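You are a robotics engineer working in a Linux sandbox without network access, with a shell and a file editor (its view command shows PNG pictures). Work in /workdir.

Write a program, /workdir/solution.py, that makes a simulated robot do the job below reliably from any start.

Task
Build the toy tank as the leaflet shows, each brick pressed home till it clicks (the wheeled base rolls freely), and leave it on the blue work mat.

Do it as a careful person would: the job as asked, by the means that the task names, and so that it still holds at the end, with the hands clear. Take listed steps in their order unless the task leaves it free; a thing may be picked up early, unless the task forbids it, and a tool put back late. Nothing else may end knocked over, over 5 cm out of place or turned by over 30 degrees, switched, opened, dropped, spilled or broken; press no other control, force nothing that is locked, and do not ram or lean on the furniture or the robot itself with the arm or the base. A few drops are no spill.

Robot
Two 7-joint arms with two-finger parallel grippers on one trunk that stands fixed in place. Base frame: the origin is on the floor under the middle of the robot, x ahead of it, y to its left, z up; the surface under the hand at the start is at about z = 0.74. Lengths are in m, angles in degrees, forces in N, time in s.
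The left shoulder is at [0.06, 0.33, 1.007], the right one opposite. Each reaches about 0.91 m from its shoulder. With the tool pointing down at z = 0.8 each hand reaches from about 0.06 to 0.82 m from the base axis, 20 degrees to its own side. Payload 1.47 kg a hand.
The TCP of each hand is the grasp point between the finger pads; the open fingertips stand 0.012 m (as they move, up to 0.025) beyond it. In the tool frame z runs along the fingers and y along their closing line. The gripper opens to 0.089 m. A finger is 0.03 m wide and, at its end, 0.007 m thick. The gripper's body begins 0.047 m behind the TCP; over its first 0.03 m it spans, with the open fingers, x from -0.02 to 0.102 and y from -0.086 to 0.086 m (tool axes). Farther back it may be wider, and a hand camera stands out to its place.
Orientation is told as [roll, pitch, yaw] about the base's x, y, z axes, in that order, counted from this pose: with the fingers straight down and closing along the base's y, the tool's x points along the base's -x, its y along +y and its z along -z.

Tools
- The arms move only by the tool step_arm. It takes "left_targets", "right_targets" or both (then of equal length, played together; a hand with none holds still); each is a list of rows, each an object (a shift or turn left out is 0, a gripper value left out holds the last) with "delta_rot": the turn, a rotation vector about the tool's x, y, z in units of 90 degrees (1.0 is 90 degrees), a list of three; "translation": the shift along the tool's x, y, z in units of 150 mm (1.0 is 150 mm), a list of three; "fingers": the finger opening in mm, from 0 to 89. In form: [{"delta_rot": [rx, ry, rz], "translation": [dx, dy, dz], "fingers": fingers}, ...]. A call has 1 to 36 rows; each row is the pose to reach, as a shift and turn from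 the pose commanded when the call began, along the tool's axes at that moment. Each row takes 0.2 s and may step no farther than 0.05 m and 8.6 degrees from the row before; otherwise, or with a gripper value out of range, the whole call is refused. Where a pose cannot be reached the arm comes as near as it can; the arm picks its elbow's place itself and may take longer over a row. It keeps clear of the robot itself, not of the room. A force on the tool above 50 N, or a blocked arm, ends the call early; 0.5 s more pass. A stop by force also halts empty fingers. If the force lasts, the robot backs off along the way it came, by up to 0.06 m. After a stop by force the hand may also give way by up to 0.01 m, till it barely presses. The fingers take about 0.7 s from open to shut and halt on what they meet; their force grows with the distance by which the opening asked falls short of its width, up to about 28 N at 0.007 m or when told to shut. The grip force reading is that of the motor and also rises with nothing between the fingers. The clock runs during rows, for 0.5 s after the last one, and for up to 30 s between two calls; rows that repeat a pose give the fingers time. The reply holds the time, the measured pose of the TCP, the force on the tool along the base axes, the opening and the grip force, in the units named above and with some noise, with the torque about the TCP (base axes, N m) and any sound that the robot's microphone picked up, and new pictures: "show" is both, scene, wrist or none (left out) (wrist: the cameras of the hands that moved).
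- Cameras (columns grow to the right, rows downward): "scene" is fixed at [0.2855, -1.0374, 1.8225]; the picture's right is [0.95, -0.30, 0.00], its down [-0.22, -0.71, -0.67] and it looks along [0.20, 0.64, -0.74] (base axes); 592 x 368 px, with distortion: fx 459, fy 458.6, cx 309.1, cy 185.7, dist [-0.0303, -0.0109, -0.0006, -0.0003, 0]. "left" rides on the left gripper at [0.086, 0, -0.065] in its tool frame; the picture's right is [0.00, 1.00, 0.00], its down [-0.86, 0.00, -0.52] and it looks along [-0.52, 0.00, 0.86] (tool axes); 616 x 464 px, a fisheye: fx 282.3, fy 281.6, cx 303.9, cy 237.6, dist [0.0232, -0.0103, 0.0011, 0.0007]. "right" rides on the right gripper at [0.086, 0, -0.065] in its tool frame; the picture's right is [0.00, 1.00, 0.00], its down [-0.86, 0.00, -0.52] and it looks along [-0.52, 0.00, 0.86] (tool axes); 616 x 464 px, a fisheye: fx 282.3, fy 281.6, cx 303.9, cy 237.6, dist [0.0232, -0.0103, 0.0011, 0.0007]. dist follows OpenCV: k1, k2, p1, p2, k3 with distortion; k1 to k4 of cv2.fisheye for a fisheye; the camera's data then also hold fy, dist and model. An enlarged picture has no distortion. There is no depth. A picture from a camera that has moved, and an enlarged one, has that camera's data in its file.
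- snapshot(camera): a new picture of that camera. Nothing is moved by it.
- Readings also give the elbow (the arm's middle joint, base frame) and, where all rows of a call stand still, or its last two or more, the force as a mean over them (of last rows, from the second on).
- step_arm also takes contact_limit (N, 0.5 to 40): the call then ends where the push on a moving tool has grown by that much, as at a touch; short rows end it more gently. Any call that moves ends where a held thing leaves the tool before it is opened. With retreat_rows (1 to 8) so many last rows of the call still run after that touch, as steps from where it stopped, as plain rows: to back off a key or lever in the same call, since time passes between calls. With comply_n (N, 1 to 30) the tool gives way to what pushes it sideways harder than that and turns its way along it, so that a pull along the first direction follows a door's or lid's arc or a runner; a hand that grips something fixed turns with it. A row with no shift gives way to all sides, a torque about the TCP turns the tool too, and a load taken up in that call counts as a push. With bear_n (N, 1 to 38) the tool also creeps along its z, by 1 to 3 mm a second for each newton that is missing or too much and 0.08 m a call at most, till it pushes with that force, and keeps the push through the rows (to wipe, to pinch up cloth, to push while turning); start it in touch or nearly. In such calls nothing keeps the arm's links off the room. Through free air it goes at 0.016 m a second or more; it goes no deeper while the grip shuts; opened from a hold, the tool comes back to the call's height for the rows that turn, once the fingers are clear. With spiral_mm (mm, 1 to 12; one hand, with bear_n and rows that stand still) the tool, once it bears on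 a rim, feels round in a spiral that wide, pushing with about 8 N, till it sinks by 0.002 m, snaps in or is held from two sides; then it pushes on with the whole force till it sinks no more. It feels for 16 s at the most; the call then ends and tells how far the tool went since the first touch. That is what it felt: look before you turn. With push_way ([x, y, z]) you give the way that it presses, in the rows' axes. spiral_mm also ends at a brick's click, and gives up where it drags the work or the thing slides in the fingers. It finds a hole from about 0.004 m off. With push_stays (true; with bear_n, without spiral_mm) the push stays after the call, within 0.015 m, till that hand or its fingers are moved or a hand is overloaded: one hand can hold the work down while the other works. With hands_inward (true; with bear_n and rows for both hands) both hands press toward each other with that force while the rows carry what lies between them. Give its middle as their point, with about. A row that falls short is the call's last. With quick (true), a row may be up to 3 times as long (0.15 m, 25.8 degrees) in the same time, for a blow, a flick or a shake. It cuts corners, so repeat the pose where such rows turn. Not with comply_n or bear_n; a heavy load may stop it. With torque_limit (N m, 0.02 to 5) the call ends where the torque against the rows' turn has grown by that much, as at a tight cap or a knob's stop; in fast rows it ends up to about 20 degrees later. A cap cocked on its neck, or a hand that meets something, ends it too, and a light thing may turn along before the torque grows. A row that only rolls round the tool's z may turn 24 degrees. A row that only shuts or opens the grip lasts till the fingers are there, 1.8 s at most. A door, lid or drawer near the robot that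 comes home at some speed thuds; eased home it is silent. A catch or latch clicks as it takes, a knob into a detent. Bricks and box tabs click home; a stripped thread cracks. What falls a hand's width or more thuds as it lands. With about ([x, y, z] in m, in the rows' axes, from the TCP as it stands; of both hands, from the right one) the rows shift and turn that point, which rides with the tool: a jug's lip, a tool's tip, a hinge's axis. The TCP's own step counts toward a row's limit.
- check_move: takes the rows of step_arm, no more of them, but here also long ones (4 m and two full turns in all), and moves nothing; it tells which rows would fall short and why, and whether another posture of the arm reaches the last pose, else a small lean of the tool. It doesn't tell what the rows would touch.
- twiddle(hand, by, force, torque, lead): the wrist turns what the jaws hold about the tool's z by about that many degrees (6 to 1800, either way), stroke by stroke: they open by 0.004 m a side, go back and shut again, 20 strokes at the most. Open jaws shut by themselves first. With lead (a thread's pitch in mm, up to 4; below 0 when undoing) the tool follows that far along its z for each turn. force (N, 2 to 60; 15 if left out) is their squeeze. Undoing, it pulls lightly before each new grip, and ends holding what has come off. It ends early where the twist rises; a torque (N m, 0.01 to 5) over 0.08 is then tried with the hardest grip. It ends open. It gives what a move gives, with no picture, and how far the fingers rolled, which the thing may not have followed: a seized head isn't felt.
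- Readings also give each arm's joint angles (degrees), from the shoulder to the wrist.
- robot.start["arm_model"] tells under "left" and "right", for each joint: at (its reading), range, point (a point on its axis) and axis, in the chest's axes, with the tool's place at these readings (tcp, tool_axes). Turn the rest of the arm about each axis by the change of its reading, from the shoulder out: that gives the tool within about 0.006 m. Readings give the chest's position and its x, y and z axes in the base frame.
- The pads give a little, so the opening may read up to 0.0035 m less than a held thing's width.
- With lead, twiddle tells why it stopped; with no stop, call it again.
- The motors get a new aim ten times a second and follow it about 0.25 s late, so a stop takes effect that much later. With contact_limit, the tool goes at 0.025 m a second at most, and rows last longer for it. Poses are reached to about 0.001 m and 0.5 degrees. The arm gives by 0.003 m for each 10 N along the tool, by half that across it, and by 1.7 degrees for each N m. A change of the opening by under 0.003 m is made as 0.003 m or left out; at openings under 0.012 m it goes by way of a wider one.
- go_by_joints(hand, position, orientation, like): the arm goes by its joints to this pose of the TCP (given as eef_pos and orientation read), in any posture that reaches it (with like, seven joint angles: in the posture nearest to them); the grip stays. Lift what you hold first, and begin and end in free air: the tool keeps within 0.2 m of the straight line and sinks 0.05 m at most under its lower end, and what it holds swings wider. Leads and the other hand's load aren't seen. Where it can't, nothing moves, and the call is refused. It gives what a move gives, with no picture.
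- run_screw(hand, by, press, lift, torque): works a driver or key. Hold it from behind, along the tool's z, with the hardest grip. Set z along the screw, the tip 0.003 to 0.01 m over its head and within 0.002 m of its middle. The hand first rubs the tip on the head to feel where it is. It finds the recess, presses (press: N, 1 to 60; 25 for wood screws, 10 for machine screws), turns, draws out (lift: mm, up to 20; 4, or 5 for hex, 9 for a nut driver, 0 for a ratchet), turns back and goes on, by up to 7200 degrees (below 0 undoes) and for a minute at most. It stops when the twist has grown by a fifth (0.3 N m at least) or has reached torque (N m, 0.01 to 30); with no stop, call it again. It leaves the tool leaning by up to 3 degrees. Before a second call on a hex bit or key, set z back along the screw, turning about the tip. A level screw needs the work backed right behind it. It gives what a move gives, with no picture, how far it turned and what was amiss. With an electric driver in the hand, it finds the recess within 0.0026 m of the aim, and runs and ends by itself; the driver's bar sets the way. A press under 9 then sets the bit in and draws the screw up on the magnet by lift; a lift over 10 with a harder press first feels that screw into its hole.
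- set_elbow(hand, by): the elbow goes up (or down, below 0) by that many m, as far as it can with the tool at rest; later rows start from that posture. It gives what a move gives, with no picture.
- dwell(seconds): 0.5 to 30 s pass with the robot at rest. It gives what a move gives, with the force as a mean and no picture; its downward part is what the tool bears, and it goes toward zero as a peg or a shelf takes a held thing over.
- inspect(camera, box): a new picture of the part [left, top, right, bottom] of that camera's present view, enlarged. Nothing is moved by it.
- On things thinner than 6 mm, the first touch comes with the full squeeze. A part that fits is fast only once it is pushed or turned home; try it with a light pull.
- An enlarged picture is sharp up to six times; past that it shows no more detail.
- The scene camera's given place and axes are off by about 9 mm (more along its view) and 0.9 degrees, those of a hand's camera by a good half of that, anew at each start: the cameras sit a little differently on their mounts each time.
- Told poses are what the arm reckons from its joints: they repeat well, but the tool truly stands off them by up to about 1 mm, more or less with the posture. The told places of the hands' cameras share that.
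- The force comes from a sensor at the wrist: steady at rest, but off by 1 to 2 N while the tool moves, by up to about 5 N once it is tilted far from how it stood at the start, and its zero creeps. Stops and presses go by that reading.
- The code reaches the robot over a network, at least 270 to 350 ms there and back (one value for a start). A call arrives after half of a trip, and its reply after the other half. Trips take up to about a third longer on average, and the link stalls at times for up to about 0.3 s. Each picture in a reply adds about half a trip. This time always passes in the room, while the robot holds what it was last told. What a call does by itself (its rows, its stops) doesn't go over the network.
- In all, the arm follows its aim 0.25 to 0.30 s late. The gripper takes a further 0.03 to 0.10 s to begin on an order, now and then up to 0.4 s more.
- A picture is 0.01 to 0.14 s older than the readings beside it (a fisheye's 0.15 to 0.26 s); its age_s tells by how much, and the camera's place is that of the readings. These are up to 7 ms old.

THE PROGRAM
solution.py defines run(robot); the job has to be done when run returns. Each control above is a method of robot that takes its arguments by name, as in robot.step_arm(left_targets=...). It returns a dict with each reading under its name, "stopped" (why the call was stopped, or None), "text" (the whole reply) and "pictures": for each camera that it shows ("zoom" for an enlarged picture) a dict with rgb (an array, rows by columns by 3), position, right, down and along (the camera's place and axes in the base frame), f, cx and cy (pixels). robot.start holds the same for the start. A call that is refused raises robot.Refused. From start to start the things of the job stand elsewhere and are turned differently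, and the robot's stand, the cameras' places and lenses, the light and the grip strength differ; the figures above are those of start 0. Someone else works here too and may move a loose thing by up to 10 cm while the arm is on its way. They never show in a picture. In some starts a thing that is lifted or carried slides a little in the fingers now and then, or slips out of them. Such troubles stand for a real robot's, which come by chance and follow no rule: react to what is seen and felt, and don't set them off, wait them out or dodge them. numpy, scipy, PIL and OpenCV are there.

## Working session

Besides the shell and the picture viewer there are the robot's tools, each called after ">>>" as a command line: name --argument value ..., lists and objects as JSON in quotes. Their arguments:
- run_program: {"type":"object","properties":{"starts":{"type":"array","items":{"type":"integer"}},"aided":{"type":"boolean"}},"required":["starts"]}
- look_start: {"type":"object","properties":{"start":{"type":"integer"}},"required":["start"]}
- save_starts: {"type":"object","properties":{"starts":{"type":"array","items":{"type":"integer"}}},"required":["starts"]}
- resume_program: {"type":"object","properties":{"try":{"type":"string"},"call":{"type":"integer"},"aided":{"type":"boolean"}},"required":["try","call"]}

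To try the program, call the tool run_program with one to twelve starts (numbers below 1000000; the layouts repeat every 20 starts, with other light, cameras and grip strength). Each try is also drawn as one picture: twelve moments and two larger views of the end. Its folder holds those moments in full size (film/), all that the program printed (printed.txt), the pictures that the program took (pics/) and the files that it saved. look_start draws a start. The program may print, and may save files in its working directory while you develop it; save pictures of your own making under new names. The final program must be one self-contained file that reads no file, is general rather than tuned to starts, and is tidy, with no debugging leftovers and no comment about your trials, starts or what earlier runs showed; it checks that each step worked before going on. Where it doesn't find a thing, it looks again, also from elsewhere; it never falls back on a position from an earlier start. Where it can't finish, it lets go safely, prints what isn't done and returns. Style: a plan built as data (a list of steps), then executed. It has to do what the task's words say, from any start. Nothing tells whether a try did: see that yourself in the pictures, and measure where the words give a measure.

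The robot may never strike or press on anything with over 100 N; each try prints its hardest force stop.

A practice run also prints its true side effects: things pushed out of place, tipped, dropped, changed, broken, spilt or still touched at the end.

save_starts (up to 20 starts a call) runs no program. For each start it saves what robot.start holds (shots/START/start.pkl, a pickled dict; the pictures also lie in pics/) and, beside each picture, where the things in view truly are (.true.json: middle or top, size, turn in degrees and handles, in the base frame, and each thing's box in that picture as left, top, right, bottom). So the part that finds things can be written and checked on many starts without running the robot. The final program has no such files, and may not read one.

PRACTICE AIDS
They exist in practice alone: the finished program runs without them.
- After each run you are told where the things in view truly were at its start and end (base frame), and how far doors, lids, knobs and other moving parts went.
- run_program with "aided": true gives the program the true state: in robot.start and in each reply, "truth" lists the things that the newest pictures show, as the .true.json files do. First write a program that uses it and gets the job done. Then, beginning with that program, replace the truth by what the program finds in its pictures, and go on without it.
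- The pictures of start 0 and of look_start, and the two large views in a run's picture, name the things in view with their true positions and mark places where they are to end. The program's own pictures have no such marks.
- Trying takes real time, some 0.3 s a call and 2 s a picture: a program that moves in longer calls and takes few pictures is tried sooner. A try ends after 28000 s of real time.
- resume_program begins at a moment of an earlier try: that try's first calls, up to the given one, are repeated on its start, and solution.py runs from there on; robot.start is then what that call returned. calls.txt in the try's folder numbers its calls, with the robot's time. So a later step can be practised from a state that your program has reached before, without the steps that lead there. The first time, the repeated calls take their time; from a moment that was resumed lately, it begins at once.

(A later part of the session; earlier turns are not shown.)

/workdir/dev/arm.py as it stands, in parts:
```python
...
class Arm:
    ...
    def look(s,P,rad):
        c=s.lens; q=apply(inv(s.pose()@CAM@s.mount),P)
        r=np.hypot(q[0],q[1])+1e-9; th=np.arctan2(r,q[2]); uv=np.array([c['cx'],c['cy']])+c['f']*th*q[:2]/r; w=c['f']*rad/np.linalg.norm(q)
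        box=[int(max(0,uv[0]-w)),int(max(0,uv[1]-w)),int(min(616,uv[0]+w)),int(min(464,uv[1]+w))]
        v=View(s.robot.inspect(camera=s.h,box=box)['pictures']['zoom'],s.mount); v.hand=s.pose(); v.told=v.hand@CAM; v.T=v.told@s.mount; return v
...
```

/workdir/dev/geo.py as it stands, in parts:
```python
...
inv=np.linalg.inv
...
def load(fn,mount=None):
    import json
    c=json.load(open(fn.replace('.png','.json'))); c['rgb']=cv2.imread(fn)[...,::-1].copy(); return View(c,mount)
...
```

View /tmp/m.png

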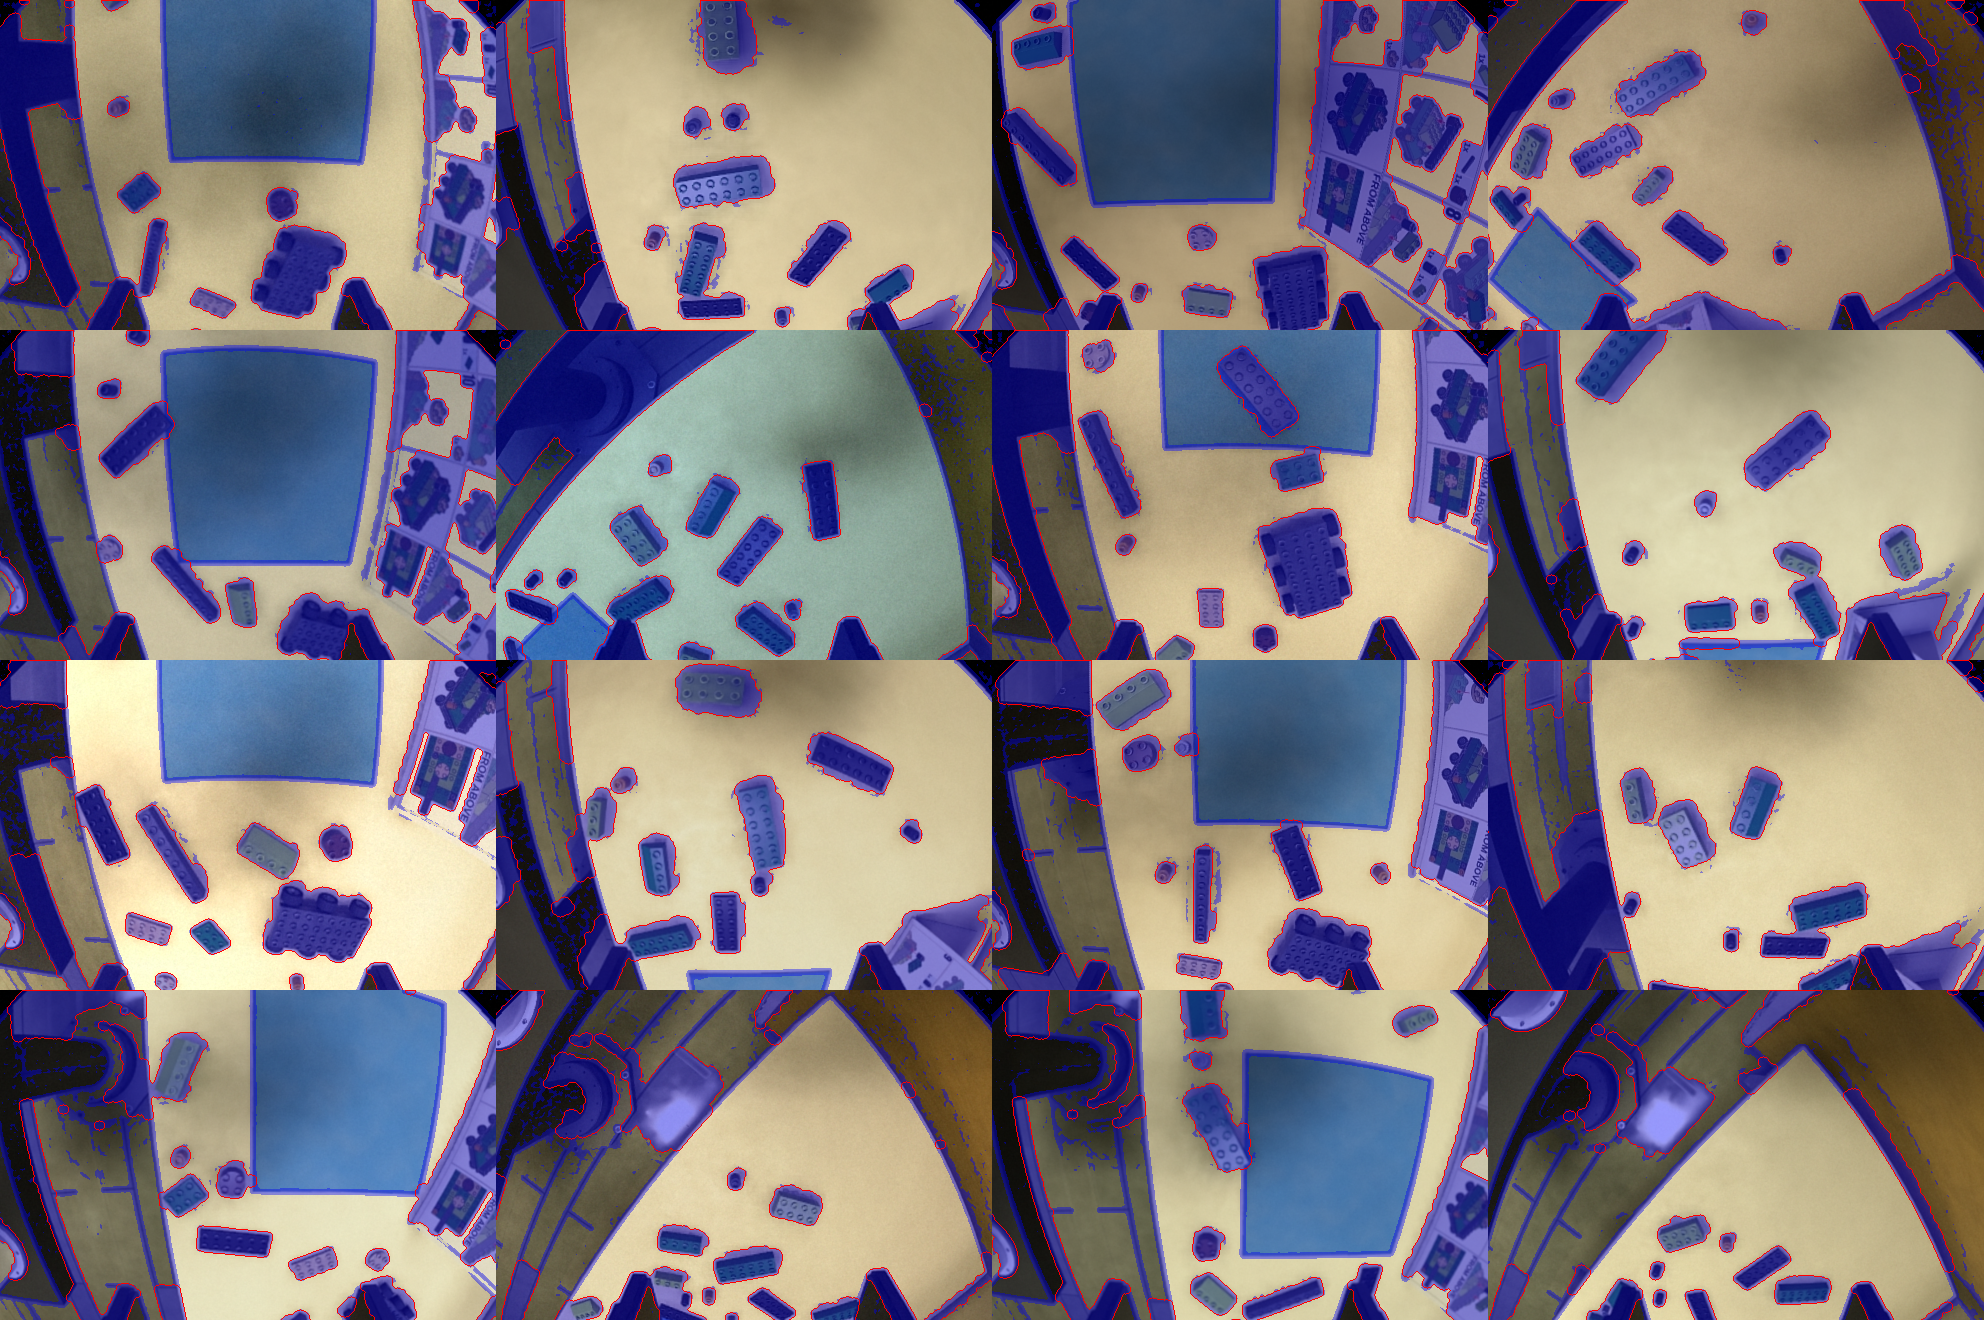

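```bash
mkdir -p /workdir/src && cd /workdir/src && cat > 10_geometry.py <<'E'
"""Build the toy tank of the leaflet on the blue mat.

The hand cameras find the parts by fitting brick models to enlarged pictures. The left arm brings
far parts to the right arm, which works through PLAN: it lines each part up by sight, feels it onto
its studs and presses until it clicks. Lengths are in mm, angles in degrees, forces in N.
"""
from dataclasses import dataclass

import cv2
import numpy as np
from numpy.linalg import inv, norm
from scipy.spatial import ConvexHull, cKDTree
from scipy.spatial.transform import Rotation

# ------------------------------------------------------------------------------------------ poses


def frame(xyz=(0, 0, 0), yaw=0.0, pitch=0.0, roll=0.0):
    pose = np.eye(4)
    pose[:3, :3] = Rotation.from_euler('xyz', [roll, pitch, yaw], degrees=True).as_matrix()
    pose[:3, 3] = xyz
    return pose


def nudge(six):
    """The pose given by a shift and a rotation vector."""
    pose = np.eye(4)
    pose[:3, :3] = Rotation.from_rotvec(np.array(six[3:], float), degrees=True).as_matrix()
    pose[:3, 3] = six[:3]
    return pose


def params(pose):
    return np.r_[pose[:3, 3], Rotation.from_matrix(pose[:3, :3]).as_rotvec(degrees=True)]


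def apply(pose, points):
    return np.asarray(points, float) @ pose[:3, :3].T + pose[:3, 3]


def shifted(pose, shift):
    pose = pose.copy()
    pose[:len(shift), 3] += shift
    return pose


def raised(pose, height):
    return shifted(pose, (0, 0, height))


def yaw_of(pose):
    return np.degrees(np.arctan2(pose[1, 0] - pose[0, 1], pose[0, 0] + pose[1, 1]))


def tilt_of(pose):
    return np.degrees(np.arccos(np.clip(pose[2, 2], -1, 1)))


def levelled(pose):
    return frame(pose[:3, 3], yaw_of(pose))


def wrap(angle, period=360):
    return (angle + period / 2) % period - period / 2


def grid(xs, ys):
    """All points (x, y, 0), by rows of equal x."""
    return np.stack(np.meshgrid(xs, ys, [0.0], indexing='ij'), -1)[:, :, 0]


# ----------------------------------------------------------------------------------------- shapes

PITCH, LEVEL, PLAY = 16.0, 6.4, 0.2
STUD_HEIGHT, STUD_RADIUS, STUD_BORE = 4.25, 4.7, 2.9
DECK_HEIGHT = 32.0
CLEAR_EDGE, SHADED_EDGE = 1.0, 0.3


class Shape:
    """A solid made of prisms and cylinders, with points along its edges for fitting to pictures."""

    def __init__(self):
        self.hulls = []
        self.corners = []
        self.cylinders = np.zeros((0, 8))
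        self.points = np.zeros((0, 3))
        self.tangents = np.zeros((0, 3))
        self.weights = np.zeros(0)

    def _edge(self, points, tangents, weight):
        self.points = np.vstack([self.points, points])
        self.tangents = np.vstack([self.tangents, tangents])
        self.weights = np.r_[self.weights, np.broadcast_to(weight, len(points))]

    def _line(self, a, b):
        a, b = np.array(a, float), np.array(b, float)
        length = norm(b - a)
        count = max(1, int(length / 1.5))
        along = (1 + (np.arange(count) + 0.5) / count * (length - 2)) / length
        self._edge(a + along[:, None] * (b - a), np.tile((b - a) / length, (count, 1)),
                   SHADED_EDGE if a[2] == b[2] == 0 else CLEAR_EDGE)

    def _circle(self, x, y, z, radius, weight):
        turn = np.linspace(0, 2 * np.pi, int(radius * 2.1) * 2, endpoint=False)
        cos, sin = np.cos(turn), np.sin(turn)
        points = np.c_[x + radius * cos, y + radius * sin, z + 0 * turn]
        self._edge(points, np.c_[-sin, cos, 0 * turn], weight)
        return points

    def prism(self, outline, y0, y1, edges=True):
        corners = np.array([(x, y, z) for x, z in outline for y in (y0, y1)], float)
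        self.corners.append(corners)
        self.hulls.append(np.unique(ConvexHull(corners).equations.round(6), axis=0))
        if edges:
            for (x, z), (x_next, z_next) in zip(outline, outline[1:] + outline[:1]):
                self._line((x, y0, z), (x, y1, z))
                self._line((x, y0, z), (x_next, y0, z_next))
                self._line((x, y1, z), (x_next, y1, z_next))
        return self

    def box(self, x0, x1, y0, y1, z0, z1, edges=True):
        return self.prism([(x0, z0), (x1, z0), (x1, z1), (x0, z1)], y0, y1, edges)

    def cylinder(self, x, y, z, radius, height):
        self.cylinders = np.vstack([self.cylinders, [x, y, z, 0, 0, 1, radius, height]])
        self.corners.append(np.vstack([self._circle(x, y, z, radius, SHADED_EDGE),
                                       self._circle(x, y, z + height, radius, CLEAR_EDGE)]))
        return self

    def studs(self, columns, rows, z, x0=0.0):
        for x, y, _ in grid(range(columns), range(rows)).reshape(-1, 3):
            x, y = x0 + (x - (columns - 1) / 2) * PITCH, (y - (rows - 1) / 2) * PITCH
            self.cylinder(x, y, z, STUD_RADIUS, STUD_HEIGHT)
            self._circle(x, y, z + STUD_HEIGHT, STUD_BORE, CLEAR_EDGE)
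        return self

    def joined(self, other, pose):
        """This solid together with another, which stands upright at the given pose."""
        both = Shape()
        both.hulls = self.hulls + [hull @ inv(pose) for hull in other.hulls]
        both.corners = self.corners + [apply(pose, corners) for corners in other.corners]
        both.cylinders = np.vstack([self.cylinders, np.c_[apply(pose, other.cylinders[:, :3]),
                                                          other.cylinders[:, 3:]]])
        both._edge(self.points, self.tangents, self.weights)
        both._edge(apply(pose, other.points), other.tangents @ pose[:3, :3].T, other.weights)
        return both

    def outline(self):
        """Points that stand for the solid when clearances are worked out."""
        return np.vstack([self.points[::2]] + [corners for corners in self.corners if len(corners) != 36])

    def hides(self, points, eye):
        """Which of the points this solid hides from the eye."""
        rays = eye - points
        reach = norm(rays, axis=1)
        rays /= reach[:, None]
        hidden = np.zeros(len(points), bool)
        with np.errstate(all='ignore'):
            for hull in self.hulls:
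                rate = rays @ hull[:, :3].T + 1e-9
                cross = -(points @ hull[:, :3].T + hull[:, 3] + 0.02) / rate
                enter = np.where(rate < 0, cross, 0).max(1, initial=0)
                leave = np.minimum(np.where(rate > 0, cross, np.inf).min(1), reach)
                hidden |= leave - enter > 0.25
            left = np.flatnonzero(~hidden)
            if len(self.cylinders):
                x, y, z, _, _, _, radius, height = self.cylinders.T.astype(np.float32)
                (px, py, pz), (rx, ry, rz) = (v[left].T[..., None].astype(np.float32) for v in (points, rays))
                a = rx ** 2 + ry ** 2 + 1e-9
                b = (px - x) * rx + (py - y) * ry
                root = np.sqrt(b * b - a * ((px - x) ** 2 + (py - y) ** 2 - (radius - 0.02) ** 2))
                foot, top = (z + 0.02 - pz) / rz, (z + height - 0.02 - pz) / rz
                enter = np.maximum(np.maximum((-b - root) / a, np.minimum(foot, top)), 0)
                leave = np.minimum((root - b) / a, np.maximum(foot, top))
                hidden[left] = (leave - enter > 0.25).any(1)
        return hidden

    def seen_from(self, eye):
        """The edge points in sight, the cylinders' flanks among them, with tangents and weights."""
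        points = [self.points]
        for x, y, z, _, _, _, radius, height in self.cylinders:
            away = np.hypot(eye[0] - x, eye[1] - y)
            if away > 2 * radius:
                turns = np.arctan2(eye[1] - y, eye[0] - x) + np.array([-1, 1]) * np.arccos(radius / away)
                points.append([(x + radius * np.cos(turn), y + radius * np.sin(turn), z + up)
                               for turn in turns for up in np.arange(1.3, height - 1, 1.5)])
        points = np.vstack(points)
        flanks = len(points) - len(self.points)
        tangents = np.vstack([self.tangents, np.tile((0, 0, 1.0), (flanks, 1))])
        weights = np.r_[self.weights, np.full(flanks, CLEAR_EDGE)]
        seen = ~self.hides(points, eye)
        return points[seen], tangents[seen], weights[seen]


def half(studs):
    return studs * PITCH / 2 - PLAY


def brick(columns, rows, levels):
    a, b = half(columns), half(rows)
    return Shape().box(-a, a, -b, b, 0, levels * LEVEL).studs(columns, rows, levels * LEVEL)


def round_brick(columns, rows, levels):
    return Shape().cylinder(0, 0, 0, half(columns), levels * LEVEL).studs(columns, rows, levels * LEVEL)


def sloped_brick(columns, rows, levels):
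    a, b, top = half(columns), half(rows), levels * LEVEL
    return Shape().prism([(-a, 0), (a, 0), (a, 4.0), (0, top), (-a, top)], -b, b).studs(1, rows, top, -PITCH / 2)


def wheeled_base(columns, rows, levels):
    a, b, top = half(columns), half(rows), levels * LEVEL
    shape = Shape().box(-a, a, -b, b, top - 9.6, top).studs(columns, rows, top)
    for x in (-48, 0, 48):
        tyre = [(x + 14 * np.cos(turn), 14 + 14 * np.sin(turn)) for turn in np.arange(16) * np.pi / 8]
        shape.prism(tyre, -45, -33, edges=False).prism(tyre, 33, 45, edges=False)
    return shape


class Kind:
    """A kind of part. Its x runs along the tank, and its origin is the middle of its underside."""

    def __init__(self, name, colour, form, columns, rows, levels):
        self.name, self.colour, self.form = name, colour, form
        self.shape = form(columns, rows, levels)
        self.half = np.array([half(columns), half(rows)])
        self.height = levels * LEVEL
        self.round = form is round_brick
        self.peg = columns == rows == 1
        self.period = 360 if form is sloped_brick else 90 if self.round else 180
E
cat > 20_plan.py <<'E'


# ------------------------------------------------------------------------------------------- plan

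BASE = Kind('wheeled base', 'dark', wheeled_base, 8, 4, 5)
BLACK_PLATE = Kind('black 2x6 plate', 'dark', brick, 2, 6, 1)
GREEN_BRICK = Kind('green 2x6 brick', 'green', brick, 6, 2, 3)
GREEN_SLOPE = Kind('green slope', 'green', sloped_brick, 2, 4, 3)
YELLOW_PEG = Kind('yellow round brick', 'yellow', round_brick, 1, 1, 3)
GREY_PEG = Kind('grey round brick', 'grey', round_brick, 1, 1, 3)
BLACK_PEG = Kind('black round brick', 'dark', round_brick, 1, 1, 3)
BEIGE_PLATE = Kind('beige 2x4 plate', 'beige', brick, 2, 4, 1)
LIME_SLOPE = Kind('light green slope', 'lime', sloped_brick, 2, 4, 3)
LIME_BRICK = Kind('light green 2x4 brick', 'lime', brick, 2, 4, 3)
BARREL = Kind('dark grey 1x8 brick', 'dark', brick, 8, 1, 3)
BROWN_DRUM = Kind('brown round brick', 'brown', round_brick, 2, 2, 3)
LIME_BAR = Kind('light green 1x3 brick', 'lime', brick, 3, 1, 3)
GREEN_PLATE = Kind('green 2x3 plate', 'green', brick, 3, 2, 1)
BEIGE_DISC = Kind('beige round plate', 'beige', round_brick, 2, 2, 1)


@dataclass(frozen=True)
class Step:
    panel: int                  # the leaflet's picture
    kind: Kind
    at: tuple                   # the part's middle, in studs from the tank's rear right corner
    level: int                  # plate heights over the deck
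    across: str                 # the tank's axis along which the fingers close
    offset: float = 0.0         # the fingers' middle from the part's, along the other axis
    tips: float = 6.0           # the fingertips' height over the part's underside
    floor: float = STUD_HEIGHT  # the height of what stands under the fingertips, from the same level
    side: tuple = (0, 0)        # the free side to come from, where the part goes against another
    rests: float = STUD_HEIGHT  # the height at which the part rests while it is not lined up

    @property
    def slot(self):
        """The part's pose in the tank's frame."""
        return frame(((self.at[0] - 4) * PITCH, (self.at[1] - 3) * PITCH, DECK_HEIGHT + self.level * LEVEL))


PLAN = [
    Step(2, BLACK_PLATE, (4, 3), 0, 'x', tips=3.0),
    Step(2, BLACK_PLATE, (1, 3), 0, 'x', tips=3.0),
    Step(2, BLACK_PLATE, (7, 3), 0, 'x', tips=3.0),
    Step(3, GREEN_BRICK, (3, 1), 1, 'y', offset=-6),
    Step(3, GREEN_BRICK, (3, 5), 1, 'y', offset=-6),
    Step(4, GREEN_SLOPE, (7, 3), 1, 'y', offset=2.5, side=(1, 0)),
    Step(4, YELLOW_PEG, (7.5, 0.5), 1, 'x', offset=-10, side=(0, -1)),
    Step(4, YELLOW_PEG, (7.5, 5.5), 1, 'x', offset=10, side=(0, 1)),
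    Step(5, GREY_PEG, (6.5, 2.5), 4, 'x'),
    Step(5, BEIGE_PLATE, (1, 3), 4, 'x', tips=1.5, floor=0),
    Step(6, LIME_SLOPE, (5, 3), 4, 'y', offset=-4, side=(-1, 0)),
    Step(6, LIME_BRICK, (3, 3), 4, 'y', side=(-1, 0), rests=LEVEL),
    Step(7, BROWN_DRUM, (1, 3), 5, 'y', offset=-3, side=(-1, 0)),
    Step(7, BARREL, (6, 2.5), 7, 'y', offset=-28, side=(1, 0)),
    Step(8, BLACK_PEG, (2.5, 1.5), 7, 'x', offset=-10, side=(0, -1)),
    Step(8, LIME_BAR, (3.5, 3.5), 7, 'x', offset=10, tips=12.0, floor=LEVEL + STUD_HEIGHT, side=(0, 1)),
    Step(9, GREEN_PLATE, (3.5, 3), 10, 'y', offset=7, tips=1.5, floor=0),
    Step(9, BLACK_PEG, (2.5, 1.5), 10, 'x', offset=-10, side=(0, -1)),
    Step(10, BEIGE_DISC, (4, 3), 11, 'y', offset=3, tips=1.5, floor=0),
]
KINDS = list(dict.fromkeys([BASE] + [step.kind for step in PLAN]))


class Trouble(Exception):
    """A step didn't work; it is tried again after a fresh look."""


@dataclass(eq=False)
class Thing:
    kind: Kind
    pose: np.ndarray
    shape: Shape = None

    def __post_init__(self):
        self.shape = self.shape or self.kind.shape

    @property
    def xy(self):
        return self.pose[:2, 3]

    def outline(self):
        return apply(self.pose, self.shape.outline())
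E
cd /workdir; python - <<'E'
exec(open('src/10_geometry.py').read()+open('src/20_plan.py').read())
print([len(c) for c in BLACK_PEG.shape.corners],[len(c) for c in BROWN_DRUM.shape.corners],len(BASE.shape.points),len(BASE.shape.outline()))
E
```

```text
[64, 36] [132, 36, 36, 36, 36] 2068 1234
```

```bash
cd /workdir/src && python - <<'E'
s=open('10_geometry.py').read()
s=s.replace("""        self.corners = []
        self.cylinders = np.zeros((0, 8))
""","""        self.pieces = []
        self.corners = np.zeros((0, 3))
        self.cylinders = np.zeros((0, 5))
""")
s=s.replace("""        self.corners.append(corners)
""","""        self.pieces.append(corners)
        self.corners = np.vstack([self.corners, corners])
""")
s=s.replace("[x, y, z, 0, 0, 1, radius, height]","[x, y, z, radius, height]").replace("x, y, z, _, _, _, radius","x, y, z, radius")
s=s.replace("""        self.corners.append(np.vstack([self._circle(x, y, z, radius, SHADED_EDGE),
                                       self._circle""","""        self.pieces.append(np.vstack([self._circle(x, y, z, radius, SHADED_EDGE),
                                      self._circle""")
s=s.replace("""        both.corners = self.corners + [apply(pose, corners) for corners in other.corners]
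""","""        both.pieces = self.pieces + [apply(pose, piece) for piece in other.pieces]
        both.corners = np.vstack([self.corners, apply(pose, other.corners)])
""")
s=s.replace("np.vstack([self.points[::2]] + [corners for corners in self.corners if len(corners) != 36])","np.vstack([self.points[::2], self.corners])")
open('10_geometry.py','w').write(s)
E
cat > 30_vision.py <<'E'


# ----------------------------------------------------------------------------------------- vision

ON_TABLE = (9, 9, 0.5, 0.3, 0.3, 5)
FIT_RANGES = (2, 1.2, 0.7, 0.5)
GOOD_FIT = 0.6


def disc(size):
    return cv2.getStructuringElement(cv2.MORPH_ELLIPSE, (size, size))


def sample(image, pixels, method=cv2.INTER_LINEAR):
    pixels = pixels.astype(np.float32)
    return cv2.remap(image, pixels[..., 0], pixels[..., 1], method)


def gradients(rgb, blur):
    image = cv2.GaussianBlur(np.log(rgb.astype(np.float32) + 18), (0, 0), blur)
    return cv2.Sobel(image, cv2.CV_32F, 1, 0) / 8, cv2.Sobel(image, cv2.CV_32F, 0, 1) / 8


class Closeup:
    """An enlarged picture of a hand camera. Blockers are (pose, shape) pairs that may hide edges."""

    def __init__(self, picture, hand, camera, fingers):
        self.rgb, self.focal = picture['rgb'], picture['f']
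        self.centre = np.array([picture['cx'], picture['cy']])
        self.hand, self.camera, self.fingers = hand, camera, fingers
        self.smooth = cv2.GaussianBlur(self.rgb.astype(np.float32), (0, 0), 1.0)
        self.tensor = None

    def pixels(self, points):
        """Projects points given in the camera's frame."""
        return self.centre + self.focal * points[..., :2] / points[..., 2:]

    def project(self, pose, points):
        return self.pixels(apply(inv(self.camera) @ pose, points))

    def scale(self, pose):
        """Pixels per mm at this place."""
        return self.focal / apply(inv(self.camera), pose[:3, 3])[2]

    def edges(self, pose, shape, blockers=()):
        """The edge points in sight, with their pixels, normals and weights."""
        eye = self.camera[:3, 3]
        points, tangents, weights = shape.seen_from(apply(inv(pose), eye))
        pixels = self.project(pose, points)
        along = self.project(pose, points + 0.1 * tangents) - pixels
        length = norm(along, axis=1)
        seen = (pixels > 6).all(1) & (pixels < np.array(self.rgb.shape[1::-1]) - 7).all(1) & (length > 1e-3)
        for place, blocker in [(self.hand, self.fingers), *blockers]:
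            seen[seen] = ~blocker.hides(apply(inv(place) @ pose, points[seen]), apply(inv(place), eye))
        normals = np.c_[-along[seen, 1], along[seen, 0]] / length[seen, None]
        return points[seen], pixels[seen], normals, weights[seen]

    def match(self, pixels, normals, reach):
        """How far along its normal each point's nearest clear edge lies, and how sure that is."""
        steps = np.arange(-reach - 2, reach + 3)
        line = pixels[:, None] + steps[None, :, None] * normals[:, None]
        across = np.c_[normals[:, 1], -normals[:, 0]][:, None]
        profile = np.mean([sample(self.smooth, line + side * across) for side in (-1.5, 0, 1.5)], 0)
        slope = norm(profile[:, 2:] - profile[:, :-2], axis=2) / 2
        inner, steps = slope[:, 1:-1], steps[2:-2]
        peaks = (inner >= slope[:, :-2]) & (inner > slope[:, 2:])
        merit = peaks * np.sqrt(inner) * np.exp(-0.5 * (steps / (0.7 * reach)) ** 2)
        rows, best = np.arange(len(pixels)), merit.argmax(1)
        before, peak, after = (slope[rows, best + i] for i in range(3))
        offsets = steps[best] + np.clip((before - after) / np.minimum(2 * (before - 2 * peak + after), -1e-6), -1, 1)
        sure = np.clip((peak - 0.8) / (1.5 + 0.03 * profile.mean((1, 2))), 0, 1)
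        return offsets, sure * peaks.any(1)

    def support(self, pose, shape, shifts, blockers=()):
        """How well the picture bears out the shape at each shift (0 to 1), and how much of it shows."""
        if self.tensor is None:
            scale = self.scale(pose)
            gx, gy = (g * scale for g in gradients(self.rgb, max(1.0, 0.45 * scale)))
            self.tensor = np.dstack([(gx * gx).sum(2), 2 * (gx * gy).sum(2), (gy * gy).sum(2)])
        points, _, normals, weights = self.edges(pose, shape, blockers)
        if len(points) < 10:
            return np.zeros(len(shifts)), 0.0
        some = np.random.RandomState(0).permutation(len(points))[:300]
        near = apply(inv(self.camera) @ pose, points[some]).astype(np.float32)
        moves = (shifts @ self.camera[:3, :3]).astype(np.float32)
        nx, ny = normals[some].T.astype(np.float32)
        tensor = sample(self.tensor, self.pixels(near[None] + moves[:, None]), cv2.INTER_NEAREST)
        edge = np.sqrt(np.maximum((tensor * np.c_[nx * nx, nx * ny, ny * ny]).sum(2), 0))
        return (edge / (edge + 0.3)) @ weights[some] / weights[some].sum(), weights.sum()

    def search(self, poses, shape, shifts, blockers=()):
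        """The best of these poses and shifts."""
        scores = np.array([self.support(pose, shape, shifts, blockers)[0] for pose in poses])
        pose, shift = np.unravel_index(scores.argmax(), scores.shape)
        return shifted(poses[pose], shifts[shift])

    def refine(self, pose, shape, prior=ON_TABLE, blockers=()):
        """The pose nearby that fits best, and the share of its edges that were found."""
        camera = self.camera
        change, share = adjust([(self, shape, blockers, lambda x: (camera, pose @ nudge(x)))], prior)
        return pose @ nudge(change), share

    def locate(self, pose, shape, span, turns=(0,), prior=ON_TABLE, blockers=()):
        """Fits a shape that lies within span of the pose, turned by about one of the turns."""
        steps = np.arange(-span, span + 0.01, 1.0)
        poses = [pose @ frame(yaw=turn) for turn in turns]
        pose = self.search(poses, shape, grid(steps, steps).reshape(-1, 3), blockers)
        return self.refine(pose, shape, prior, blockers)

    def silhouette(self, pose, shape):
        mask = np.zeros(self.rgb.shape[:2], np.uint8)
        for piece in shape.pieces:
            cv2.fillConvexPoly(mask, cv2.convexHull(self.project(pose, piece).round().astype(np.int32)), 1)
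        return mask

    def headings(self, middle, radius):
        """The two directions on the table, modulo a right angle, that most edges follow."""
        steps = np.arange(-radius, radius, 0.4)
        pixels = self.project(frame(middle), grid(steps, steps))
        inside = cv2.erode(sample(np.ones(self.rgb.shape[:2], np.uint8), pixels), disc(13))
        gy, gx = gradients(sample(self.rgb, pixels), 1.5)
        doubled = (gx * gx - gy * gy).sum(2) + 2j * (gx * gy).sum(2)
        strength = np.abs(doubled) ** 0.5 * inside
        votes = np.bincount((np.degrees(np.angle(doubled)) / 2).round().astype(int).ravel() % 90,
                            (strength ** 2 / (strength ** 2 + 0.05 ** 2)).ravel(), 90)
        votes = sum(np.roll(votes, i) * (3 - abs(i)) for i in range(-2, 3))
        first = votes.argmax()
        return first, np.where(np.abs(wrap(np.arange(90) - first, 90)) > 5, votes, 0).argmax()


def adjust(sights, prior, ranges=FIT_RANGES):
    """Fits unknowns x, 0 within about prior, to the edges in some close-ups.

    Each sight is (close-up, shape, blockers, x -> (camera's pose, shape's pose)).
    Returns x and the share of the edges that were found where they belong.
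    """
    prior = np.array(prior, float)
    x = np.zeros(len(prior))
    for reach in ranges:
        matches, sure, spread, total = [], [], [], 0.0
        for view, shape, blockers, poses in sights:
            view.camera, pose = poses(x)
            points, pixels, normals, weights = view.edges(pose, shape, blockers)
            if len(points) < 10:
                return x, 0.0
            steps = max(2, round(reach * view.scale(pose)))
            offsets, found = view.match(pixels, normals, steps)
            matches.append((view, poses, points, normals, (pixels * normals).sum(1) + offsets))
            sure.append(found * weights)
            spread.append(np.full(len(points), max(0.8, 0.35 * steps)))
            total += weights.sum()
        sure, spread = np.concatenate(sure), np.concatenate(spread)
        misses = edge_misses(matches, x)
        slopes = np.stack([(edge_misses(matches, x + 0.01 * unit) - misses) / 0.01 for unit in np.eye(len(x))], 1)
        step = np.zeros(len(x))
        for _ in range(6):
            trust = 0.1 * sure / (1 + ((misses + slopes @ step) / spread) ** 2) ** 2
            step = -np.linalg.solve(slopes.T @ (trust[:, None] * slopes) + np.diag(prior ** -2),
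                                    slopes.T @ (trust * misses) + x / prior ** 2)
        x = x + step
    return x, sure[np.abs(edge_misses(matches, x)) < 1.5].sum() / total


def edge_misses(matches, x):
    misses = []
    for view, poses, points, normals, targets in matches:
        camera, pose = poses(x)
        misses.append((view.pixels(apply(inv(camera) @ pose, points)) * normals).sum(1) - targets)
    return np.concatenate(misses)


def fisheye(lens, points):
    """Pixels of a hand camera's plain picture for points in its frame."""
    off_axis = np.hypot(points[..., 0], points[..., 1]) + 1e-9
    angle = np.arctan2(off_axis, points[..., 2])
    angle = angle * (1 + sum(k * angle ** (2 * i + 2) for i, k in enumerate(lens['dist'])))
    return (lens['cx'], lens['cy']) + (lens['f'], lens['fy']) * points[..., :2] * (angle / off_axis)[..., None]


class Overview:
    """A hand camera's plain picture as a map of the table: what is bare top, mat, or something else."""

    CELL = 1.5

    def __init__(self, picture, camera, table_height):
        rgb = picture['rgb']
        self.eye = camera[:3, 3]
        steps = np.arange(-480, 480, self.CELL)
        self.points = grid(steps, steps) + (*self.eye[:2], table_height)
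        pixels = fisheye(picture, apply(inv(camera), self.points))
        in_front = (norm(pixels - (picture['cx'], picture['cy']), axis=2) < 0.98 * picture['f']) & (pixels[..., 1] > 2)
        self.seen = in_front & (pixels[..., 1] < picture['cy'] + 0.2 * picture['f'])
        gx, gy = gradients(rgb, 1.0)
        rough = np.sqrt((gx * gx + gy * gy).mean(2))
        limit = max(0.014, 3.5 * np.median(sample(rough, pixels)[self.seen]))
        smooth = cv2.morphologyEx((rough < limit).astype(np.uint8), cv2.MORPH_OPEN, disc(3))
        smooth = sample(smooth, pixels, cv2.INTER_NEAREST) * self.seen
        _, labels, stats, _ = cv2.connectedComponentsWithStats(smooth, connectivity=4)
        self.colours = sample(rgb, pixels).astype(float) + 1
        self.mat, self.top, self.white = np.zeros_like(self.seen), np.zeros_like(self.seen), None
        near = norm(self.points[..., :2] - self.eye[:2], axis=2) < 260
        regions = [labels == i for i in np.flatnonzero(stats[:, 4] * self.CELL ** 2 > 2000) if i]
        regions = [(region, np.median(self.colours[region], 0)) for region in regions]
        for region, colour in sorted(regions, key=lambda item: -(item[0] & near).sum() * item[1].mean()):
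            if colour[2] > 1.45 * colour[0]:
                self.mat |= region
            elif self.white is None:
                self.top, self.white = region, colour
            elif self.joins_top(region, colour):
                self.top |= region

    def joins_top(self, region, colour):
        """Whether this smooth region is more of the table's top, cut off by the mat or by parts."""
        ratio = np.log(colour / self.white)
        return np.ptp(ratio) < 0.12 and ratio.mean() > -0.45 and (region & self.hull()).sum() > 0.3 * region.sum()

    def hull(self):
        mask = (self.top | self.mat).astype(np.uint8)
        if mask.any():
            cv2.fillConvexPoly(mask, cv2.convexHull(cv2.findNonZero(mask)), 1)
        return mask > 0

    def cells(self, points):
        return ((points[..., 1::-1] - self.points[0, 0, 1::-1]) / self.CELL)

    def covered(self):
        """Where something stands on the table or beyond it; thin lines don't count."""
        return cv2.morphologyEx((~self.top & ~self.mat).astype(np.uint8), cv2.MORPH_OPEN, disc(9)) > 0

    def shadow(self, points):
        """The map cells that a convex solid through these points hides."""
        drop = (self.eye[2] - self.points[0, 0, 2]) / np.maximum(self.eye[2] - points[:, 2:], 20)
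        mask = np.zeros(self.seen.shape, np.uint8)
        cells = self.cells(self.eye + (points - self.eye) * drop)
        cv2.fillConvexPoly(mask, cv2.convexHull(cells.round().astype(np.int32)), 1)
        return mask
E
```

```text
(no output)
```

```bash
cd /workdir/src && cat > 40_arm.py <<'E'


# ------------------------------------------------------------------------------------------- arms

# Hand frame: at the TCP, z from the fingertips to the wrist, y along the closing line, x away from the camera.
HAND_TO_TOOL = np.diag([-1.0, 1, -1, 1])
CAMERA = frame((-86, 0, 65)) @ frame(pitch=148.96) @ frame(yaw=90) @ frame(yaw=180)
WIDEST = 89.0
TWIST_MARGIN = 12.0


def finger_depth(opening):
    """How far the fingertips stand beyond the TCP."""
    return float(np.interp(opening, [0, 16, 32, 48, 64, 70, 89], [24.1, 25, 24.7, 23, 20, 18.4, 12.2]))


def hand_boxes(opening):
    """The hand as columns (x0, x1, y0, y1, foot) that reach upward: six for the fingers, then the body."""
    tip, inner, span = -finger_depth(opening), opening / 2, max(opening / 2 + 42, 62)
    boxes = []
    for wide, y0, y1, foot in ((15.5, 0, 7, 0), (9.5, 0, 13.5, 11), (17, -2, 22, 38)):
        boxes += [(-wide, wide, inner + y0, inner + y1, tip + foot), (-wide, wide, -inner - y1, -inner - y0, tip + foot)]
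    return np.array(boxes + [(-20, 20, -span, span, 32), (-104, 0, -30, 30, 45),
                             (-45, 45, -span, span, 70), (-75, 75, -75, 75, 130)])


def clearance(hand, opening, points):
    """The least gap between the hand and the points; the body is given more room than the fingers."""
    points = points[norm(points[:, :2] - hand[:2, 3], axis=1) < 260]
    x, y, z = apply(inv(hand), points).T[..., None]
    x0, x1, y0, y1, foot = hand_boxes(opening).T
    gaps = np.max([x0 - x, x - x1, y0 - y, y - y1, foot - z], 0) - np.where(foot > 30, 6, 0)
    return gaps.min(initial=50.0)


def line(start, goal, step):
    change = params(inv(start) @ goal)
    count = int(max(1, np.ceil(norm(change[:3]) / step), np.ceil(norm(change[3:]) / 8)))
    return [start @ nudge(change * (i + 1) / count) for i in range(count)]


class Link:
    """The robot, with its newest readings."""

    def __init__(self, robot):
        self.robot, self.reply = robot, robot.start

    def call(self, control, **arguments):
        try:
            reply = getattr(self.robot, control)(**arguments)
        except self.robot.Refused as refusal:
            raise Trouble(f'{control} was refused: {refusal}') from refusal
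        if 'left_eef_pos' in reply:
            self.reply = reply
        return reply


class Arm:
    def __init__(self, link, side):
        self.link, self.side = link, side
        start = link.robot.start
        model = start['arm_model'][side]
        joints = np.array(model['point']) * 1000
        self.shoulder = np.array(start['chest position']) * 1000 + joints[1] @ np.array(start['chest axes'])
        self.upper, self.fore = norm(joints[3] - joints[1]), norm(joints[5] - joints[3])
        to_wrist = joints[5] - np.array(model['tcp']) * 1000
        self.wrist_up = abs(to_wrist @ model['axis'][6])
        self.wrist_back = np.sqrt(to_wrist @ to_wrist - self.wrist_up ** 2)
        self.roll_sign = np.sign(model['axis'][6][2])
        self.lens = link.call('snapshot', camera=side)['pictures'][side]
        self.mount = CAMERA
        self.calibrated = False
        self.aim = self.pose
        self.load = None
        self.clicks = 0

    @property
    def pose(self):
        roll, pitch, yaw = self.link.reply[self.side + '_orientation']
        return frame(np.array(self.link.reply[self.side + '_eef_pos']) * 1000, yaw, pitch, roll)

    @property
    def opening(self):
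        return self.link.reply[self.side + '_width'] * 1000

    @property
    def force(self):
        return np.array(self.link.reply[self.side + '_contact_force'])

    def azimuth(self, xy):
        return np.degrees(np.arctan2(xy[1] - self.shoulder[1], xy[0] - self.shoulder[0]))

    def distance(self, xy):
        return norm(np.asarray(xy)[..., :2] - self.shoulder[:2], axis=-1)

    def posture(self, hand):
        """The wrist's centre, and the hand's twist on the forearm (0 to 360), with the elbow up."""
        axis = hand[:3, 2]
        forearm = hand[:3, 3] - self.shoulder
        for _ in range(3):
            outward = forearm - (forearm @ axis) * axis
            outward /= norm(outward)
            wrist = hand[:3, 3] + self.wrist_up * axis - self.wrist_back * outward
            span = wrist - self.shoulder
            stretch = norm(span)
            bend = np.arccos(np.clip((self.fore ** 2 + stretch ** 2 - self.upper ** 2) / (2 * self.fore * stretch), -1, 1))
            slope = np.arcsin(span[2] / stretch) - bend
            forearm = np.r_[np.cos(slope) * span[:2] / norm(span[:2]), np.sin(slope)]
        return wrist, np.degrees(np.arctan2(-outward @ hand[:3, 1], outward @ hand[:3, 0])) % 360

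    def stretch(self, hand):
        return norm(self.posture(hand)[0] - self.shoulder)

    def reaches(self, hand):
        wrist, twist = self.posture(hand)
        return 115 < norm(wrist - self.shoulder) < self.upper + self.fore - 20 and abs(twist - 180) < 180 - TWIST_MARGIN

    def play(self, poses, fingers=None, **options):
        """Runs through the poses, a row each. Returns why it was stopped, or None."""
        while poses:
            turns = [norm(params(inv(self.aim) @ pose)[3:]) for pose in poses[:36]]
            count = next((i for i, turn in enumerate(turns) if turn > 165), len(turns))
            rows = []
            for pose in poses[:count]:
                change = params(HAND_TO_TOOL @ inv(self.aim) @ pose @ HAND_TO_TOOL)
                rows.append({'translation': (change[:3] / 150).tolist(), 'delta_rot': (change[3:] / 90).tolist()})
                if fingers is not None:
                    rows[-1]['fingers'] = float(np.clip(fingers, 0, WIDEST))
            reply = self.link.call('step_arm', **{self.side + '_targets': rows}, **options)
            self.clicks += sum(row.count('click') for row in reply['text'].splitlines() if row.startswith('heard'))
            dbg_reply(self, reply)  # DBG
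            if reply['stopped']:
                self.aim = self.pose
                return reply['stopped']
            self.aim, poses = poses[count - 1], poses[count:]
        return None

    def follow(self, poses, fingers=None, **options):
        """Goes through free air, and makes sure of arriving."""
        goal = poses[-1]
        for _ in range(2):
            stopped = self.play(poses + [goal] * 2, fingers, **options)
            if stopped:
                raise Trouble(f'the {self.side} hand was stopped: {stopped}')
            miss = params(inv(goal) @ self.pose)
            if norm(miss[:3]) < 2.5 and norm(miss[3:]) < 1.5:
                return
            self.aim = self.pose
            if norm(miss[:3]) > 25:
                break
            poses = line(self.aim, goal, 10)
        raise Trouble(f'the {self.side} hand fell short')

    def move(self, *goals, step=20, fingers=None, **options):
        poses = [self.aim]
        for goal in goals:
            poses += line(poses[-1], goal, step)
        self.follow(poses[1:], fingers, **options)

    def grip(self, opening):
        self.play([self.aim] * 3, opening)

    def routes(self, goal):
        """Level ways to the goal that never wind the wrist past its ends, as (x, y, yaw, leans) rows."""
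        start, end = self.aim[:2, 3], goal[:2, 3]
        joint = 180 + self.roll_sign * self.link.reply[self.side + '_joint angles'][6]
        twists = [near + wrap(yaw_of(pose) - self.azimuth(pose[:2, 3]) - near)
                  for pose, near in ((self.aim, joint), (goal, self.posture(goal)[1]))]
        leans = [params(inv(levelled(pose)) @ pose)[3:5] for pose in (self.aim, goal)]
        middle = (start + end) / 2
        inward = np.array([max(middle[0] - 110, self.shoulder[0] + 270), middle[1]])
        inside = np.array([min(middle[0], self.shoulder[0] + 360), 0.45 * middle[1]])
        share = np.linspace(0, 1, 401)
        for via, turning in ((middle, (0, 1)), (middle, (0, 0.1)), (middle, (0.9, 1)), (middle, (0.45, 0.55)),
                             (inward, (0.45, 0.55)), (inside, (0.45, 0.55))):
            x, y = (np.interp(share, (0, 0.5, 1), (start[i], via[i], end[i])) for i in (0, 1))
            path = np.c_[x, y, self.azimuth((x, y)) + np.interp(share, turning, twists),
                         np.outer(1 - share, leans[0]) + np.outer(share, leans[1])]
            steps = np.diff(path, axis=0)
            rows = np.r_[0, np.cumsum(np.maximum(norm(steps[:, :2], axis=1) / 40, norm(steps[:, 2:], axis=1) / 8)) + share[1:] / 100]
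            stations = np.linspace(0, rows[-1], int(rows[-1]) + 2)
            yield [frame((x, y, 0), yaw) @ nudge((0, 0, 0, roll, pitch, 0))
                   for x, y, yaw, roll, pitch in np.transpose([np.interp(stations, rows, column) for column in path.T])]

    def height_over(self, route, points, opening):
        """The lowest height of the TCP at which hand and load pass well over the points."""
        boxes = hand_boxes(opening)
        solids = [grid(box[:2], box[2:4]).reshape(-1, 3)[None] + [[(0, 0, box[4])], [(0, 0, box[4] + 40)]] for box in boxes]
        solids = [solid.reshape(-1, 3) for solid in solids]
        if self.load:
            solids.append(self.load.outline())
        height = 0.0
        for hand in route:
            level = levelled(hand)
            near = apply(inv(level), points[norm(points[:, :2] - hand[:2, 3], axis=1) < 230])
            for solid in solids:
                solid = apply(inv(level) @ hand, solid)
                low, high = solid.min(0), solid.max(0)
                under = ((near[:, :2] > low[:2] - 14) & (near[:, :2] < high[:2] + 14)).all(1)
                height = max(height, near[under, 2].max(initial=0) + 10 - low[2])
        return height

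    def travel(self, goal, points, fingers=None):
        """Goes up, across as low as the points allow, and down to the goal."""
        opening = max(self.opening, fingers or 0)
        start, lowest = self.aim, min(self.aim[2, 3], goal[2, 3])
        best = None
        for route in self.routes(goal):
            height = max(self.height_over(route[1:-1], points, opening), start[2, 3], goal[2, 3])
            cost = height + 0.6 * len(route)
            if height < lowest + 400 and all(self.stretch(raised(pose, height)) < self.upper + self.fore - 4 for pose in route):
                if best is None or cost < best[0]:
                    best = cost, [raised(pose, height) for pose in route]
                if height < max(start[2, 3], goal[2, 3]) + 15:
                    break
        if best is None:
            raise Trouble(f'no free way for the {self.side} hand')
        route = best[1]
        rise = line(start, route[0], 25) + route[:1] if route[0][2, 3] > start[2, 3] + 1 else []
        fall = route[-1:] + line(route[-1], goal, 25) if route[-1][2, 3] > goal[2, 3] + 1 else []
        self.follow(rise + route[1:] + fall, fingers)

    def settle(self, goal, point):
        """Puts a point of the hand over its goal more finely than a step of the big joints, by the wrist."""
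        aim = self.pose
        for _ in range(4):
            miss = apply(goal, point) - apply(self.pose, point)
            turn = wrap(yaw_of(goal) - yaw_of(self.pose))
            if norm(miss[:2]) < 0.17 and abs(turn) < 0.15:
                break
            wrist = frame(self.posture(aim)[0])
            lean = np.degrees(np.r_[miss[1], -miss[0]] / (wrist[2, 3] - apply(aim, point)[2]))
            aim = wrist @ nudge((0, 0, 0, *np.clip(lean, -0.4, 0.4), 0)) @ inv(wrist) @ aim @ frame(yaw=turn)
            if self.play([aim] * 2):
                raise Trouble('the hand was stopped while lining up')

    def touch(self, depth, limit=4.0):
        """Goes down slowly until the hand meets something. Tells whether it did."""
        return bool(self.play(line(self.aim, raised(self.aim, -depth), 1.5), contact_limit=limit))

    def closeup(self, point, radius):
        """An enlarged picture of what lies within this radius of the point."""
        hand = self.pose
        seen = apply(inv(hand @ self.mount), point)
        column, row = fisheye(self.lens, seen)
        size = max(self.lens['f'] * np.arctan(radius / norm(seen)), 30)
        rows, columns = self.lens['rgb'].shape[:2]
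        box = [int(np.clip(value, 0, end)) for value, end in
               ((column - size, columns - 20), (row - size, rows - 20), (column + size, columns), (row + size, rows))]
        picture = self.link.call('inspect', camera=self.side, box=box)['pictures']['zoom']
        fingers = Shape()
        for x0, x1, y0, y1, foot in hand_boxes(self.opening)[:6]:
            fingers.box(x0 - 0.7, x1 + 0.7, y0 - 0.5, y1 + 0.7, foot - 0.7, 60, edges=False)
        dbg_picture(self, 'zoom', picture, hand, point, radius)  # DBG
        return Closeup(picture, hand, hand @ self.mount, fingers)

    def overview(self, table_height):
        picture = self.link.call('snapshot', camera=self.side)['pictures'][self.side]
        dbg_picture(self, 'wide', picture, self.pose, table_height, 0)  # DBG
        return Overview(picture, self.pose @ self.mount, table_height)
E
cd /workdir; python - <<'E'
import pickle
exec(''.join(open('src/'+f).read() for f in ('10_geometry.py','20_plan.py','30_vision.py','40_arm.py')))
np.set_printoptions(precision=3,suppress=True)
print(CAMERA)
print(frame((-86,0,65),yaw=90,roll=148.96), frame((-86,0,65),yaw=90,roll=-148.96))
st=pickle.load(open('shots/0/start.pkl','rb')); print(st.keys()); print(st['text'][:300])
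E
```

```text
[[  0.     -0.857   0.516 -86.   ]
 [ -1.     -0.      0.      0.   ]
 [  0.     -0.516  -0.857  65.   ]
 [  0.      0.      0.      1.   ]]
[[  0.      0.857   0.516 -86.   ]
 [  1.     -0.     -0.      0.   ]
 [  0.      0.516  -0.857  65.   ]
 [  0.      0.      0.      1.   ]] [[  0.      0.857  -0.516 -86.   ]
 [  1.     -0.      0.      0.   ]
 [  0.     -0.516  -0.857  65.   ]
 [  0.      0.      0.      1.   ]]
dict_keys(['stopped', 'text', 'time', 'left_eef_pos', 'left_orientation', 'left_contact_force', 'left_ft_torque', 'left_width', 'left_grip_force', 'left_joint angles', 'left_elbow', 'right_eef_pos', 'right_orientation', 'right_contact_force', 'right_ft_torque', 'right_width', 'right_grip_force', 'right_joint angles', 'right_elbow', 'chest position', 'chest axes', 'pictures', 'arm_model'])
time: 0.0
left_eef_pos: [0.4753, 0.4075, 1.0468]
left_orientation: [0.0, 0.0, 0.1]
left_contact_force: [0.0, 0.0, 0.0]
left_ft_torque: [0.0, 0.0, 0.0]
left_width: 0.0887
left_grip_force: 0.1
left_joint angles: [-63.1, -16.7, 46.1, 115.2, 12.3, 76.8, 159.0]
left_elbow: [0.071, 0.2691, 1.298]
right_ee
```

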